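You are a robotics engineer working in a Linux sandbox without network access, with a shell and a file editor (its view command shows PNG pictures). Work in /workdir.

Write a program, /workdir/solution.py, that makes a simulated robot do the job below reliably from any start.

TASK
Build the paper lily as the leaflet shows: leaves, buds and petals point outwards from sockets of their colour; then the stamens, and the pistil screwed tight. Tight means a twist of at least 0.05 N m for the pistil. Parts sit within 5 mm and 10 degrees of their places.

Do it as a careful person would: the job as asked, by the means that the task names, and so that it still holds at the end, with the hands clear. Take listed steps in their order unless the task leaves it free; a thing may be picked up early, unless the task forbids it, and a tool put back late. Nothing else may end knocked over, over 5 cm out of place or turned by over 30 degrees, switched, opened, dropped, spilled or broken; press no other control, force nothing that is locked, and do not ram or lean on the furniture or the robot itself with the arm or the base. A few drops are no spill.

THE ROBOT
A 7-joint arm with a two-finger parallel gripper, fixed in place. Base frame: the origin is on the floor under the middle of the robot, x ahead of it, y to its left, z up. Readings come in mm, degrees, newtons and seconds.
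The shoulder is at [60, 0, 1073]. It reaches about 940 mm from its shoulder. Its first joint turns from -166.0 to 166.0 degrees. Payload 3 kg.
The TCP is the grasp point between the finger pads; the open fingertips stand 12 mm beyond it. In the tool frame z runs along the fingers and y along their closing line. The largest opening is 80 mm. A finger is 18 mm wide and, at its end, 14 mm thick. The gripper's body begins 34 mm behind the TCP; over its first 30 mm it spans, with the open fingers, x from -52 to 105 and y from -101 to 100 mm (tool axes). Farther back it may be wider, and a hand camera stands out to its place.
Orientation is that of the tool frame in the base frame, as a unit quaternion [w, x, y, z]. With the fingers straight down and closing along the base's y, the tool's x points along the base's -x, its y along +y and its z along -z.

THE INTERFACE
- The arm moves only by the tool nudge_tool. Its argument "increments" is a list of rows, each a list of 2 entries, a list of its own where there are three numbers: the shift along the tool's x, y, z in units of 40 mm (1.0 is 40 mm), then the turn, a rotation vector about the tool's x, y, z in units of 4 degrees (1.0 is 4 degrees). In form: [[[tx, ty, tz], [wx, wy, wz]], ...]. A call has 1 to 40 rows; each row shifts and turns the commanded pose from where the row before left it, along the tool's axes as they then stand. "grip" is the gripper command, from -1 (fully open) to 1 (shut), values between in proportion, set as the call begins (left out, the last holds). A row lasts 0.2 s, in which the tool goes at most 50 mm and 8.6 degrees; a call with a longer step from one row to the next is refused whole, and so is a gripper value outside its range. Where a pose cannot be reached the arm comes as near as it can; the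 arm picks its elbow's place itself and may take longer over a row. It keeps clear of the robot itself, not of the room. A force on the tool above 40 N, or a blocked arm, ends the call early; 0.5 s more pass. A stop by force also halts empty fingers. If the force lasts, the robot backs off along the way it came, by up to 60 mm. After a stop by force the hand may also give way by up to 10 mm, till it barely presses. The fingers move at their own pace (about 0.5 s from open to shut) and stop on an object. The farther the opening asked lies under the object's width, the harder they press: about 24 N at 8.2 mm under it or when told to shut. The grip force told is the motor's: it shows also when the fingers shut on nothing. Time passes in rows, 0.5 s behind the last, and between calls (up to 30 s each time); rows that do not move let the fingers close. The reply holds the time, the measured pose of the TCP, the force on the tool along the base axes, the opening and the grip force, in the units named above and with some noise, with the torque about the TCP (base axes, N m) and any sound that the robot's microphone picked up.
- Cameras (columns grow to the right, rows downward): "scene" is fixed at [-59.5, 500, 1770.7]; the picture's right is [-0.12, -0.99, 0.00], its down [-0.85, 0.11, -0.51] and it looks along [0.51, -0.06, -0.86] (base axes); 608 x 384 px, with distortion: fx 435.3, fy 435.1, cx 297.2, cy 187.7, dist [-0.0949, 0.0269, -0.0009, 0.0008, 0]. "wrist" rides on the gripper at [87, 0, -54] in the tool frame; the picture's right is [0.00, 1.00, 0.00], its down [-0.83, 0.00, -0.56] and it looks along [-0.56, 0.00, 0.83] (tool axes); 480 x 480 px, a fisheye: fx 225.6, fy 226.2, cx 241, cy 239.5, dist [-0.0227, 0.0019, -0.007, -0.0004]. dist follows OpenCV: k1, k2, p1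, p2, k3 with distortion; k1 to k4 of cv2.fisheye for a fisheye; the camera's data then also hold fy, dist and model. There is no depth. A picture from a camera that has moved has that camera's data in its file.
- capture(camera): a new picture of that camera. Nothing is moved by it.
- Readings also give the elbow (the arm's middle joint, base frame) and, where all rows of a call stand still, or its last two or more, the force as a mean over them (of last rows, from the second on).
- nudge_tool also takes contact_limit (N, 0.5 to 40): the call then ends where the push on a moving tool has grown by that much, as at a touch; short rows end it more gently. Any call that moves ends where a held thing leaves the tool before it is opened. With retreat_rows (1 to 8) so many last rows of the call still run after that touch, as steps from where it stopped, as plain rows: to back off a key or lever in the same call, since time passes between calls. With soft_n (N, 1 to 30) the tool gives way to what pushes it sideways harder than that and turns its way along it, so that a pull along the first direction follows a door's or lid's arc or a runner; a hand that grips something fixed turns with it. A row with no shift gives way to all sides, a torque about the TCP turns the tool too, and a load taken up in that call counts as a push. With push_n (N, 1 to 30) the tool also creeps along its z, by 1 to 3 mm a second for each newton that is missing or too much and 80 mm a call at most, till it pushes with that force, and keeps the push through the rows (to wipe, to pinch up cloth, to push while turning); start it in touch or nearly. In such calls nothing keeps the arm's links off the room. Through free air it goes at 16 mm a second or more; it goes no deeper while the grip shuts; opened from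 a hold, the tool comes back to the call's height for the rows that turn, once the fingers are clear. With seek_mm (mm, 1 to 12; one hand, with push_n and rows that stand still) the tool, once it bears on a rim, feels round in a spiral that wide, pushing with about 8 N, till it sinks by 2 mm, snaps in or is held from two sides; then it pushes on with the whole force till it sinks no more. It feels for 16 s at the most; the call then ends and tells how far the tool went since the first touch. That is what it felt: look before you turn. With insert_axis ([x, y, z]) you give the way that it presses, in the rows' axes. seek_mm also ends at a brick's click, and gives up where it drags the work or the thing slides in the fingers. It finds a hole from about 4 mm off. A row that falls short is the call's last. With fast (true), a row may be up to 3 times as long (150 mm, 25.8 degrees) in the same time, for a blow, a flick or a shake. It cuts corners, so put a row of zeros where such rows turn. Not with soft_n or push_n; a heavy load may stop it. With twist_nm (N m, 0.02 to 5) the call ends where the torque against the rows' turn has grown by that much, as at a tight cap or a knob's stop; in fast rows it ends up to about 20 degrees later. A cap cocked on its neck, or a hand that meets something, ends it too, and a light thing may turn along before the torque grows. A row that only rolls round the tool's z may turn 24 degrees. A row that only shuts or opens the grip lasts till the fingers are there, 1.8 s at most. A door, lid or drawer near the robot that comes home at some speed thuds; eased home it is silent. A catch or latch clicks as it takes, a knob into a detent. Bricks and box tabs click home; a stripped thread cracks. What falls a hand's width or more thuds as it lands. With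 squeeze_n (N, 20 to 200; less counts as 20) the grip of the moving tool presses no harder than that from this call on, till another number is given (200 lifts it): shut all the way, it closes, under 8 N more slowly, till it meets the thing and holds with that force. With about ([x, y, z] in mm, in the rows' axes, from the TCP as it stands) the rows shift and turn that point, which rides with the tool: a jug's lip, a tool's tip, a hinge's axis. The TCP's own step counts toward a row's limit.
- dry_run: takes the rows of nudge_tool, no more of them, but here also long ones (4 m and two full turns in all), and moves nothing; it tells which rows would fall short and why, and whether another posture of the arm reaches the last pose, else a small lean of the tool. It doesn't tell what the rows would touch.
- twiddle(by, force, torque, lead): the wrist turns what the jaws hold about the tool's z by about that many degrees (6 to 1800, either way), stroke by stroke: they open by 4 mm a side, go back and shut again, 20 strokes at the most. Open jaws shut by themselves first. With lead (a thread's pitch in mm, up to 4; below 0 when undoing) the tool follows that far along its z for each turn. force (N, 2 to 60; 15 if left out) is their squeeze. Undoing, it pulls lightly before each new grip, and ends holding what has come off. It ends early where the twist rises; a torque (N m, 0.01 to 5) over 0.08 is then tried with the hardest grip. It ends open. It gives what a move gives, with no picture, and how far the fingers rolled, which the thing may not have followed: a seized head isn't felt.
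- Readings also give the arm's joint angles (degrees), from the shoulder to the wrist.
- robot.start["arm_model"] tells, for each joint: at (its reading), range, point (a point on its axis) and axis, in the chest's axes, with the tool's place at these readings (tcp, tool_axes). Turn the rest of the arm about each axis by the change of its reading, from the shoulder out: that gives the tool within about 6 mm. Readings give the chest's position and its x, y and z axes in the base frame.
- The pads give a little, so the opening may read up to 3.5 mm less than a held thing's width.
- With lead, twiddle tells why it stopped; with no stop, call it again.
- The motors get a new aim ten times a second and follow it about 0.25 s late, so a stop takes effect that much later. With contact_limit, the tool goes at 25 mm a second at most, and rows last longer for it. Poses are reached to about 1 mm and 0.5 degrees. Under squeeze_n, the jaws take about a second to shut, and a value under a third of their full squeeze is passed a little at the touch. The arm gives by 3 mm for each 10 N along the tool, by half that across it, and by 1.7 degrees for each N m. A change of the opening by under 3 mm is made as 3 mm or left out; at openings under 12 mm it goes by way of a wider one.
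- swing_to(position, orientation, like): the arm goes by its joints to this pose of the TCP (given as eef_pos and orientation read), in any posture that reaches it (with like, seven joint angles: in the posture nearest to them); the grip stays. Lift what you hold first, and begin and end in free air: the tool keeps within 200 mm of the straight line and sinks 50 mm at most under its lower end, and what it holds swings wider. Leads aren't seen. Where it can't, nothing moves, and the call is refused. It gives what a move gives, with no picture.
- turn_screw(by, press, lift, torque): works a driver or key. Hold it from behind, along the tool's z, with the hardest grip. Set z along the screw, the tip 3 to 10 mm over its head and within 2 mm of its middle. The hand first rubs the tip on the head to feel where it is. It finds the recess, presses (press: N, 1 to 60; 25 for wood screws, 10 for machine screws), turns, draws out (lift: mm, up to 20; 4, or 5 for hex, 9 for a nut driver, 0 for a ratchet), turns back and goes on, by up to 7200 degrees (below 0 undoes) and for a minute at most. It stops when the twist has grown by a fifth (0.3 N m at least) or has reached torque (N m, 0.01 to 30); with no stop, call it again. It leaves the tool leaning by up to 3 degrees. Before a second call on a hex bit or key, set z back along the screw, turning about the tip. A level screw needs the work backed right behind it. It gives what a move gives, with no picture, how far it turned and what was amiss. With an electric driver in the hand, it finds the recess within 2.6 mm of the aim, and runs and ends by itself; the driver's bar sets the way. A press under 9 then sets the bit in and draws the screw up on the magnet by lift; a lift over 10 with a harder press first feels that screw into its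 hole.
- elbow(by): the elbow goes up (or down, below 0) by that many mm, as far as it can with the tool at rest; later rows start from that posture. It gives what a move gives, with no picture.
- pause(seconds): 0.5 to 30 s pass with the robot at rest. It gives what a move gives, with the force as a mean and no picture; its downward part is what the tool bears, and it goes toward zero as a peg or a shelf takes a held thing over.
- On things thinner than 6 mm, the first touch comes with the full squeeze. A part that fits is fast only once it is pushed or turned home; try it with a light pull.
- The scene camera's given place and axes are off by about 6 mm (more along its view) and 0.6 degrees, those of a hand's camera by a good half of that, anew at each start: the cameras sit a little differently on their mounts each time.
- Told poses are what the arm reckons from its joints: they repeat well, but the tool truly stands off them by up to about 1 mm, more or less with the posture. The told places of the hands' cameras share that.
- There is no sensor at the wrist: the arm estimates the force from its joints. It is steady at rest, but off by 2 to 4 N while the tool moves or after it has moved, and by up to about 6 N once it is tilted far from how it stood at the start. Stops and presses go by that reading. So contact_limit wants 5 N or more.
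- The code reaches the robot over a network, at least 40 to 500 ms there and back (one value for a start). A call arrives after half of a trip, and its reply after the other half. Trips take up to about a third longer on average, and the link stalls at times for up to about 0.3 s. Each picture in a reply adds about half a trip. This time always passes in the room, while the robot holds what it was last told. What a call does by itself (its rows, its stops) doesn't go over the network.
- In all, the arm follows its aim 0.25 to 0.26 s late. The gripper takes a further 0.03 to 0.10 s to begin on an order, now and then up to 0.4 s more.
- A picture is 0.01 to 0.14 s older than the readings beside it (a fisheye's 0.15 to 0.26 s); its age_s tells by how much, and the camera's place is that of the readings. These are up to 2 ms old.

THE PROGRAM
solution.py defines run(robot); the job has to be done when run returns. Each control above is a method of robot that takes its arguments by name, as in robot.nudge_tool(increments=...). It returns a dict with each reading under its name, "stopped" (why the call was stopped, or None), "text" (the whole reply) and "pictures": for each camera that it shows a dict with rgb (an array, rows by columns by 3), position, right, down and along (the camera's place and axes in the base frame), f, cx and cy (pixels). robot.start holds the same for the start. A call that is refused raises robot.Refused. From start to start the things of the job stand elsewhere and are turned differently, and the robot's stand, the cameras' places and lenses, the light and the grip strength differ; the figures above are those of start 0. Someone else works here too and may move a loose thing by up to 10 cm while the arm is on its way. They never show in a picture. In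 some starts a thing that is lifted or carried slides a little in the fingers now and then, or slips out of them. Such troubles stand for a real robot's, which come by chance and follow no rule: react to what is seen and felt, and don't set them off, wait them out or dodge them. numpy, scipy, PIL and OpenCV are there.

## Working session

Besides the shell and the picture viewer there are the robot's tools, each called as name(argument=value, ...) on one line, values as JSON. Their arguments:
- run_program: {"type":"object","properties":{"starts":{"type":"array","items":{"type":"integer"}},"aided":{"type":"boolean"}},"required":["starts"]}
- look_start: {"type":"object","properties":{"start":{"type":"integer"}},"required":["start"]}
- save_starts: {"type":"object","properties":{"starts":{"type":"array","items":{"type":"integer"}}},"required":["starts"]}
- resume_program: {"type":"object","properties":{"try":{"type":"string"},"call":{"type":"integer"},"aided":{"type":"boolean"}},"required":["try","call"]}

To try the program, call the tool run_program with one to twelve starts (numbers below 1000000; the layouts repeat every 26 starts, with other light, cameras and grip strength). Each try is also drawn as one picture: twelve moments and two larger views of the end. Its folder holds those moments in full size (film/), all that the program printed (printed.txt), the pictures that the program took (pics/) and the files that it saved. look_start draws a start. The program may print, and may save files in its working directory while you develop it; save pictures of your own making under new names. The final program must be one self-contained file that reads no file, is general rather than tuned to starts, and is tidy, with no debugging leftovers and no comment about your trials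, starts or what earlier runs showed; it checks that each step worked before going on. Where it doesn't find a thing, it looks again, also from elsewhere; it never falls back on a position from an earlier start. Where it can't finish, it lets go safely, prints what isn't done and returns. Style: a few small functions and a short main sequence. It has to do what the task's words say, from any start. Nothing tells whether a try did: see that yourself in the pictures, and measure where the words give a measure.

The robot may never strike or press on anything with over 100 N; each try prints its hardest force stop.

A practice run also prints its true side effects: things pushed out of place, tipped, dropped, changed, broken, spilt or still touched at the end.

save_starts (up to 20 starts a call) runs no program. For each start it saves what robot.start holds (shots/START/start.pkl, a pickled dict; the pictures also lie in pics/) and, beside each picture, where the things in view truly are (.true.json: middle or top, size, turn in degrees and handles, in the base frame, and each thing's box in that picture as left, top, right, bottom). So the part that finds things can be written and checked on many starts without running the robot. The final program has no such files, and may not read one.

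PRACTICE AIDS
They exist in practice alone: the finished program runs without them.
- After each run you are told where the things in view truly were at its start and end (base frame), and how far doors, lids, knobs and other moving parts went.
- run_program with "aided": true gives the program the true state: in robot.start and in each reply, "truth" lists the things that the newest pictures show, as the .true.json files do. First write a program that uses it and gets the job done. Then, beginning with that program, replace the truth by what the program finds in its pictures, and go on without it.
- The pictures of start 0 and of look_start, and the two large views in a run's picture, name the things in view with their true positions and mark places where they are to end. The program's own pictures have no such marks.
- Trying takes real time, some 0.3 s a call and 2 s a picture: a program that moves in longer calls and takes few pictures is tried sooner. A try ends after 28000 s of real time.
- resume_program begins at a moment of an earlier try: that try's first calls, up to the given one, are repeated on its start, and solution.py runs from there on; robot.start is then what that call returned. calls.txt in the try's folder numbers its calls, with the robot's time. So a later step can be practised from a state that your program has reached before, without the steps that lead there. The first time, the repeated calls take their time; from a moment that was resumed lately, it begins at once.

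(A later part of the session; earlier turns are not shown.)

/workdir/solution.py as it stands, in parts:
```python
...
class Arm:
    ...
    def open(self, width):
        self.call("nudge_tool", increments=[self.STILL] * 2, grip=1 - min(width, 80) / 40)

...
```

```bash
cd /workdir; cmp solution.py runs/072_start175/solution.py && cmp solution.py runs/071_start166/solution.py && echo same; for s in 172 173 174 175; do echo "$s: [$(cat runs/072_start$s/printed.txt)] twiddles $(grep -c twiddle runs/072_start$s/calls.txt)"; done
grep -n -i -E "open\(['\"]|pickle|truth|start [0-9]|trial|debug|print\(|import " solution.py; sed -n 1,26p solution.py
python3 - <<'EOF'
import numpy as np
from PIL import Image, ImageDraw
import glob
T={166:((568,431,71),"586 332 -79;644 496 41;473 465 161|551 518 101;501 373 -139|619 475 41;580 365 -79;504 453 161|556 492 101;520 390 -139;627 410 -19"),
167:((571,394,-131),"648 328 -41;476 361 -161;590 493 79|655 423 19;555 307 -101|622 350 -41;508 372 -161;584 460 79|524 435 139;630 415 19;560 332 -101"),
168:((366,343,153),"466 348 3;320 253 -117;311 427 123|277 338 -177;414 269 -57|335 283 -117;329 399 123;433 346 3|394 399 63;399 290 -57;303 340 -177"),
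169:((477,244,69),"382 279 159;493 144 -81;554 308 39|462 331 99;408 188 -141|488 177 -81;529 286 39;414 267 159|428 204 -141;535 222 -21;466 305 99"),
170:((289,522,-35),"346 604 55;188 530 175;331 431 -65|377 514 -5;251 602 115|317 461 -65;222 528 175;327 577 55|262 578 115;253 470 -125;351 516 -5"),
171:((404,-493,170),"499 -458 20;387 -592 -100;327 -428 140|472 -549 -40;321 -523 -160|352 -450 140;467 -469 20;393 -559 -100|345 -514 -160;452 -533 -40;415 -431 80"),
172:((391,348,-133),"465 280 -43;295 319 -163;414 447 77|372 262 -103;476 375 17|406 414 77;441 303 -43;327 328 -163|377 287 -103;345 391 137;451 367 17"),
173:((530,464,128),"623 426 -22;450 403 -142;516 564 98|448 498 158;542 377 -82|477 423 -142;521 531 98;592 439 -22|472 488 158;538 402 -82;580 502 38"),
174:((532,407,-151),"584 493 59;431 409 179;580 319 -61|620 405 -1;486 331 -121|564 348 -61;464 409 179;566 465 59|499 354 -121;594 406 -1;502 462 119"),
175:((520,525,45),"493 428 -105;617 550 15;449 597 135|434 502 -165;543 610 75|502 460 -105;585 542 15;472 573 135|536 585 75;564 480 -45;459 509 -165")}
R=(100.5,88.3,67.5,62.3); A=((90,210,330),(30,150),(90,210,330),(30,150,270))
for s,((x,y,a),t) in T.items():
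    wd=wa=0
    for g,r,an in zip(t.split('|'),R,A):
        P=np.array([p.split() for p in g.split(';')],float)
        for b in an:
            q=np.array([x+r*np.cos(np.radians(a+b)),y+r*np.sin(np.radians(a+b))]); d=np.linalg.norm(P[:,:2]-q,axis=1); i=d.argmin()
            wd=max(wd,d[i]); wa=max(wa,abs((P[i,2]-a-b+180)%360-180))
    print(s,'worst mm %.1f deg %.0f'%(wd,wa))
im=Image.new('RGB',(5*340,2*300))
for i,s in enumerate(range(166,176)):
    f=sorted(glob.glob(f'runs/07[12]_start{s}/film/11_*'))[0]; p=Image.open(f).convert('RGB'); w,h=p.size
    p=p.crop((int(w*.15),0,int(w*.85),h)).resize((340,300)); ImageDraw.Draw(p).text((3,3),str(s),fill='red'); im.paste(p,(i%5*340,i//5*300))
im.save('tmp/a.png')
EOF
```

```text
same
172: [] twiddles 3
173: [] twiddles 3
174: [] twiddles 3
175: [] twiddles 3
2:from contextlib import suppress
3:from copy import copy
4:from dataclasses import dataclass, field, replace
5:from functools import cached_property, lru_cache
6:from itertools import accumulate, chain, product, takewhile
8:import cv2
9:import numpy as np
10:from scipy import ndimage
11:from scipy.spatial import ConvexHull, cKDTree
12:from scipy.spatial.transform import Rotation
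579:        trials = np.repeat(poses, 12, 0)
580:        noise = random.normal(size=(len(trials), 6)) * size * (np.arange(len(trials)) % 12 > 0)[:, None]
581:        trials[:, :3, :3] = Rotation.from_rotvec(noise[:, 3:] * 0.2).as_matrix() @ trials[:, :3, :3]
582:        trials[:, :3, 3] += noise[:, :3] * 4
583:        scores = agreement(shape, trials @ from_mark, views).reshape(-1, 12)
584:        poses = trials.reshape(-1, 12, 4, 4)[np.arange(len(scores)), scores.argmax(1)]
623:def footprint(points, margin):
641:        inner, body, outer = (1.0 * footprint(corners, margin)[:141, :141] for margin in (-16, 0, 16))
661:    top = footprint(FLOOR_PLAN[labels == np.bincount(labels[labels > 0]).argmax()], 0)
673:        wood[footprint(boards[-1].skin, 0)] = 0
689:    contrast = (dark - ndimage.median_filter(dark, 7)) * footprint(board.skin, -14)
708:        votes[:, footprint(spot[None], 2 * size + 8)] = 0
712:            votes[:, footprint(apply(pose, shape.corners), 8)] = 0
1163:        return (self.inland >= -30) & ~footprint(self.furniture[0].skin, 5)
1276:            merit[footprint(spot[None], 80)] = -np.inf
1470:        levels += [(shape, area & footprint(scene.stand.middle[None], 150), range(35, 180, 15)) for shape in MARKS]
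1499:            found = find_stand(flower, views, footprint(spot[None], 160))
1554:    gather(scene, look_around(arm, scene, part.middle), footprint(part.middle[None], 170))
2079:        print(f"Stopped: {trouble}. Not done: {', '.join(left) or 'the last look'}.")
"""Builds the paper lily. Lengths are in mm, angles in degrees, poses are 4 x 4 matrices."""
from contextlib import suppress
from copy import copy
from dataclasses import dataclass, field, replace
from functools import cached_property, lru_cache
from itertools import accumulate, chain, product, takewhile

import cv2
import numpy as np
from scipy import ndimage
from scipy.spatial import ConvexHull, cKDTree
from scipy.spatial.transform import Rotation

TABLE = 740.0
SHOULDER = np.array([60.0, 0.0, 1073.0])
MAST = np.array([-160.0, 165.0])  # the pole on the robot's plate
X, Y, Z = np.eye(3)
CHANCE = np.random.default_rng(0)  # makes a second try differ from the first


class Trouble(Exception):
    """A step did not work out; the caller looks again and retries."""


# ---------------------------------------------------------------- poses

166 worst mm 1.3 deg 0
167 worst mm 1.2 deg 0
168 worst mm 1.2 deg 0
169 worst mm 1.6 deg 0
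170 worst mm 1.2 deg 0
171 worst mm 1.0 deg 0
172 worst mm 1.3 deg 0
173 worst mm 1.2 deg 0
174 worst mm 1.0 deg 0
175 worst mm 1.0 deg 0
```

View /workdir/tmp/a.png

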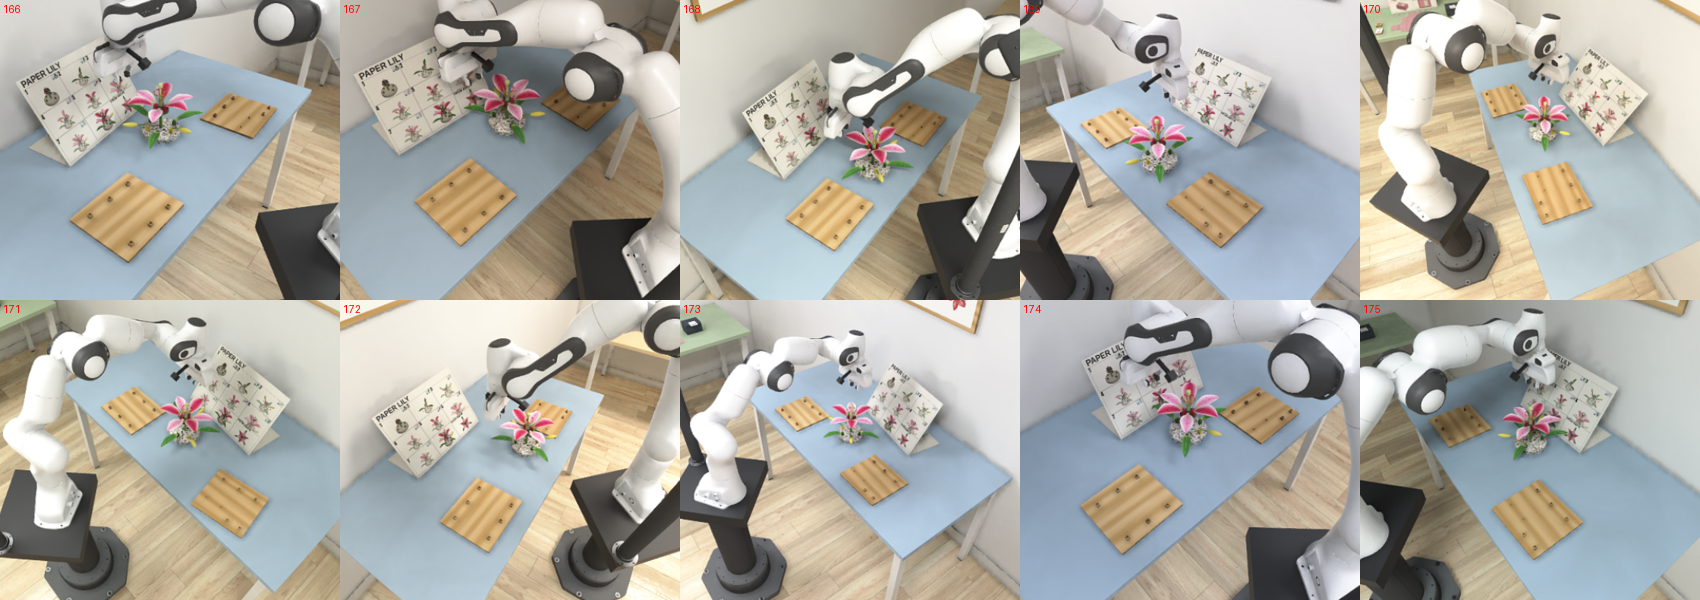

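```bash
cd /workdir && cat > tmp/slips.py <<'EOF'
import glob,re
import numpy as np
from PIL import Image, ImageDraw
num=lambda f:int(re.findall(r'(\d+)_wrist',f)[0])
hits=[]
for s in [162,*range(166,176)]:
    fs=sorted(glob.glob(f'/workdir/runs/07[012]_start{s}/pics/*_wrist.png'),key=num)
    shut=[]
    for f in fs:
        a=np.asarray(Image.open(f).convert('RGB')).astype(int)[318:345,228:254]
        shut.append(((a.max(2)<95)&(np.ptp(a,axis=2)<22)).mean()>0.9)
    starts=[i for i in range(1,len(fs)) if shut[i] and not shut[i-1]]
    print(s,len(fs),[num(fs[i]) for i in starts])
    hits+=[(s,fs[i-1],fs[i]) for i in starts]
S=200; C=8; n=min(len(hits),24)*2
im=Image.new('RGB',(S*C,S*((n+C-1)//C)))
for i,(s,f) in enumerate([(s,f) for s,*p in hits[:24] for f in p]):
    p=Image.open(f).resize((S,S)); ImageDraw.Draw(p).text((3,3),f'{s}:{num(f)}',fill='cyan'); im.paste(p,(i%C*S,i//C*S))
im.save('/workdir/tmp/a.png')
EOF
python3 tmp/slips.py
```

```text
162 334 [17, 36, 201, 218, 231, 246, 265, 278, 293, 313, 337, 351, 365, 380, 393, 407, 456, 490, 508, 795, 1057]
166 254 [16, 97, 114, 173, 193, 209, 554, 568, 593, 617, 818, 826, 848, 1193, 1290]
167 293 [11, 89, 112, 161, 176, 193, 202, 217, 236, 257, 270, 402, 584, 592, 605, 635, 683, 728, 740, 783, 818, 1008, 1046, 1262, 1420]
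168 235 [11, 152, 233, 263, 451, 462, 546, 672, 698, 1088]
169 293 [17, 33, 40, 98, 133, 153, 169, 195, 246, 256, 291, 314, 336, 343, 362, 436, 490, 508, 514, 536, 571, 593, 631, 662, 847, 918, 933, 1018, 1126, 1219, 1281, 1295, 1308, 1348, 1406]
170 260 [23, 154, 172, 208, 267, 399, 425, 446, 530, 731, 890, 1139, 1194, 1237, 1281, 1305]
171 314 [11, 101, 175, 236, 262, 298, 305, 330, 443, 549, 1017, 1038, 1069, 1082, 1133, 1140, 1221, 1450, 1502, 1540, 1546]
172 251 [11, 30, 134, 184, 239, 364, 463, 754, 779, 923, 1148, 1196, 1240]
173 317 [17, 55, 94, 130, 203, 221, 249, 336, 607, 627, 648, 677, 692, 774, 801, 814, 821, 1006, 1120, 1412, 1463, 1572]
174 259 [16, 35, 138, 158, 167, 182, 252, 263, 278, 295, 315, 326, 340, 643, 668, 710, 722, 774, 790, 800, 824, 1116, 1182, 1287]
175 337 [16, 173, 184, 199, 238, 251, 278, 298, 314, 331, 340, 361, 390, 419, 447, 474, 487, 501, 531, 548, 562, 657, 719, 733, 773, 959, 999, 1079, 1092, 1136, 1190, 1220, 1240, 1256, 1388, 1621]
```

View /workdir/tmp/a.png

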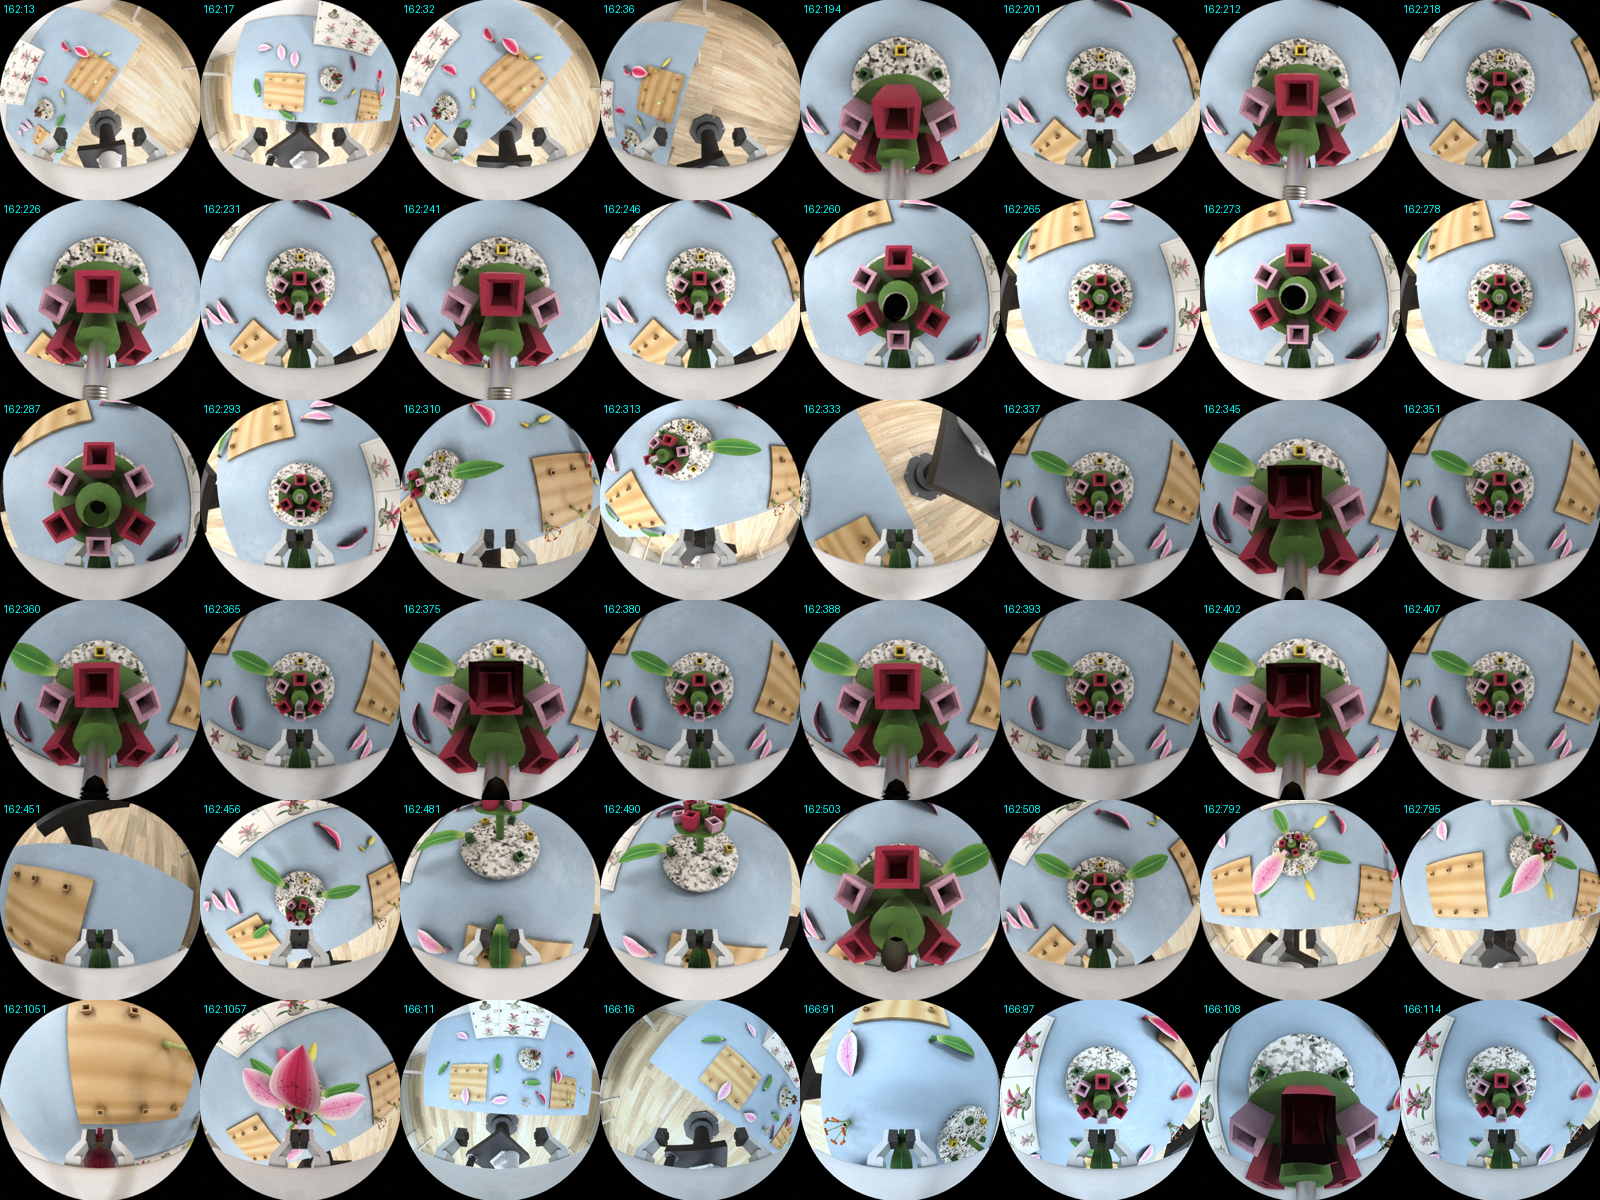

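```bash
cd /workdir && cat > tmp/slips.py <<'EOF'
import glob,re,cv2
import numpy as np
from PIL import Image, ImageDraw
num=lambda f:int(re.findall(r'(\d+)_wrist',f)[0])
g=lambda f:cv2.imread(f,0)
ref=np.stack([g(f'/workdir/runs/070_start162/pics/{n}_wrist.png')[315:395,185:297].astype(np.float32) for n in (1060,1063,1067,1075,1079,1086,1089,1092,1117,1120,1126,1134)])
T=np.median(ref,0).astype(np.float32); M=(ref.std(0)<18).astype(np.float32)
hits=[]
for s in [162,*range(166,176)]:
    fs=sorted(glob.glob(f'/workdir/runs/07[012]_start{s}/pics/*_wrist.png'),key=num)
    sc=np.array([np.nanmax(cv2.matchTemplate(g(f)[307:403,177:305].astype(np.float32),T,cv2.TM_CCOEFF_NORMED,mask=M)) for f in fs])
    shut=sc>0.9
    starts=[i for i in range(1,len(fs)-2) if shut[i:i+3].all() and not shut[max(i-3,0):i].any()]
    print(s,len(fs),[(num(fs[i]),round(float(sc[i]),2)) for i in starts], np.sort(sc)[-3:].round(2))
    hits+=[(s,fs[i-1],fs[i]) for i in starts]
S=200; C=8; n=min(len(hits),24)*2
im=Image.new('RGB',(S*C,S*((n+C-1)//C)))
for i,(s,f) in enumerate([(s,f) for s,*p in hits[:24] for f in p]):
    p=Image.open(f).resize((S,S)); ImageDraw.Draw(p).text((3,3),f'{s}:{num(f)}',fill='cyan'); im.paste(p,(i%C*S,i//C*S))
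im.save('/workdir/tmp/a.png')
EOF
python3 tmp/slips.py
```

```text
162 334 [(456, 0.97), (1057, 0.98)] [0.98 0.99 0.99]
166 254 [] [0.8  0.8  0.83]
167 293 [] [0.82 0.82 0.82]
168 235 [] [0.79 0.79 0.81]
169 293 [] [0.8  0.82 0.86]
170 260 [] [0.77 0.79 0.79]
171 314 [] [0.83 0.83 0.84]
172 251 [] [0.81 0.81 0.81]
173 317 [] [0.8  0.81 0.82]
174 259 [] [0.78 0.81 0.81]
175 337 [] [0.78 0.79 0.79]
```

View /workdir/tmp/a.png

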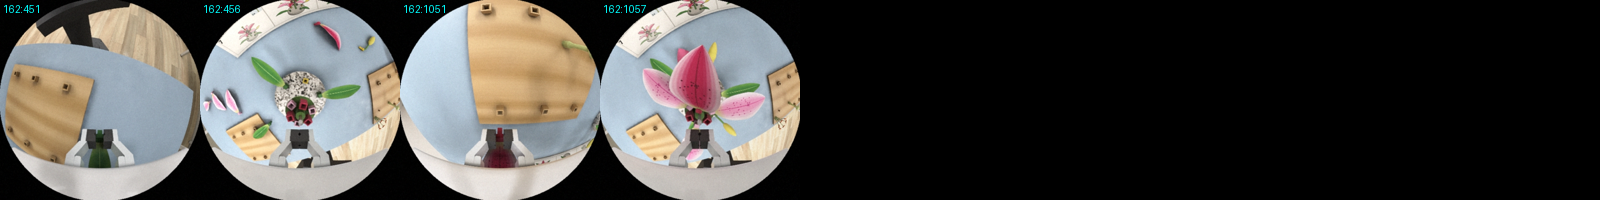

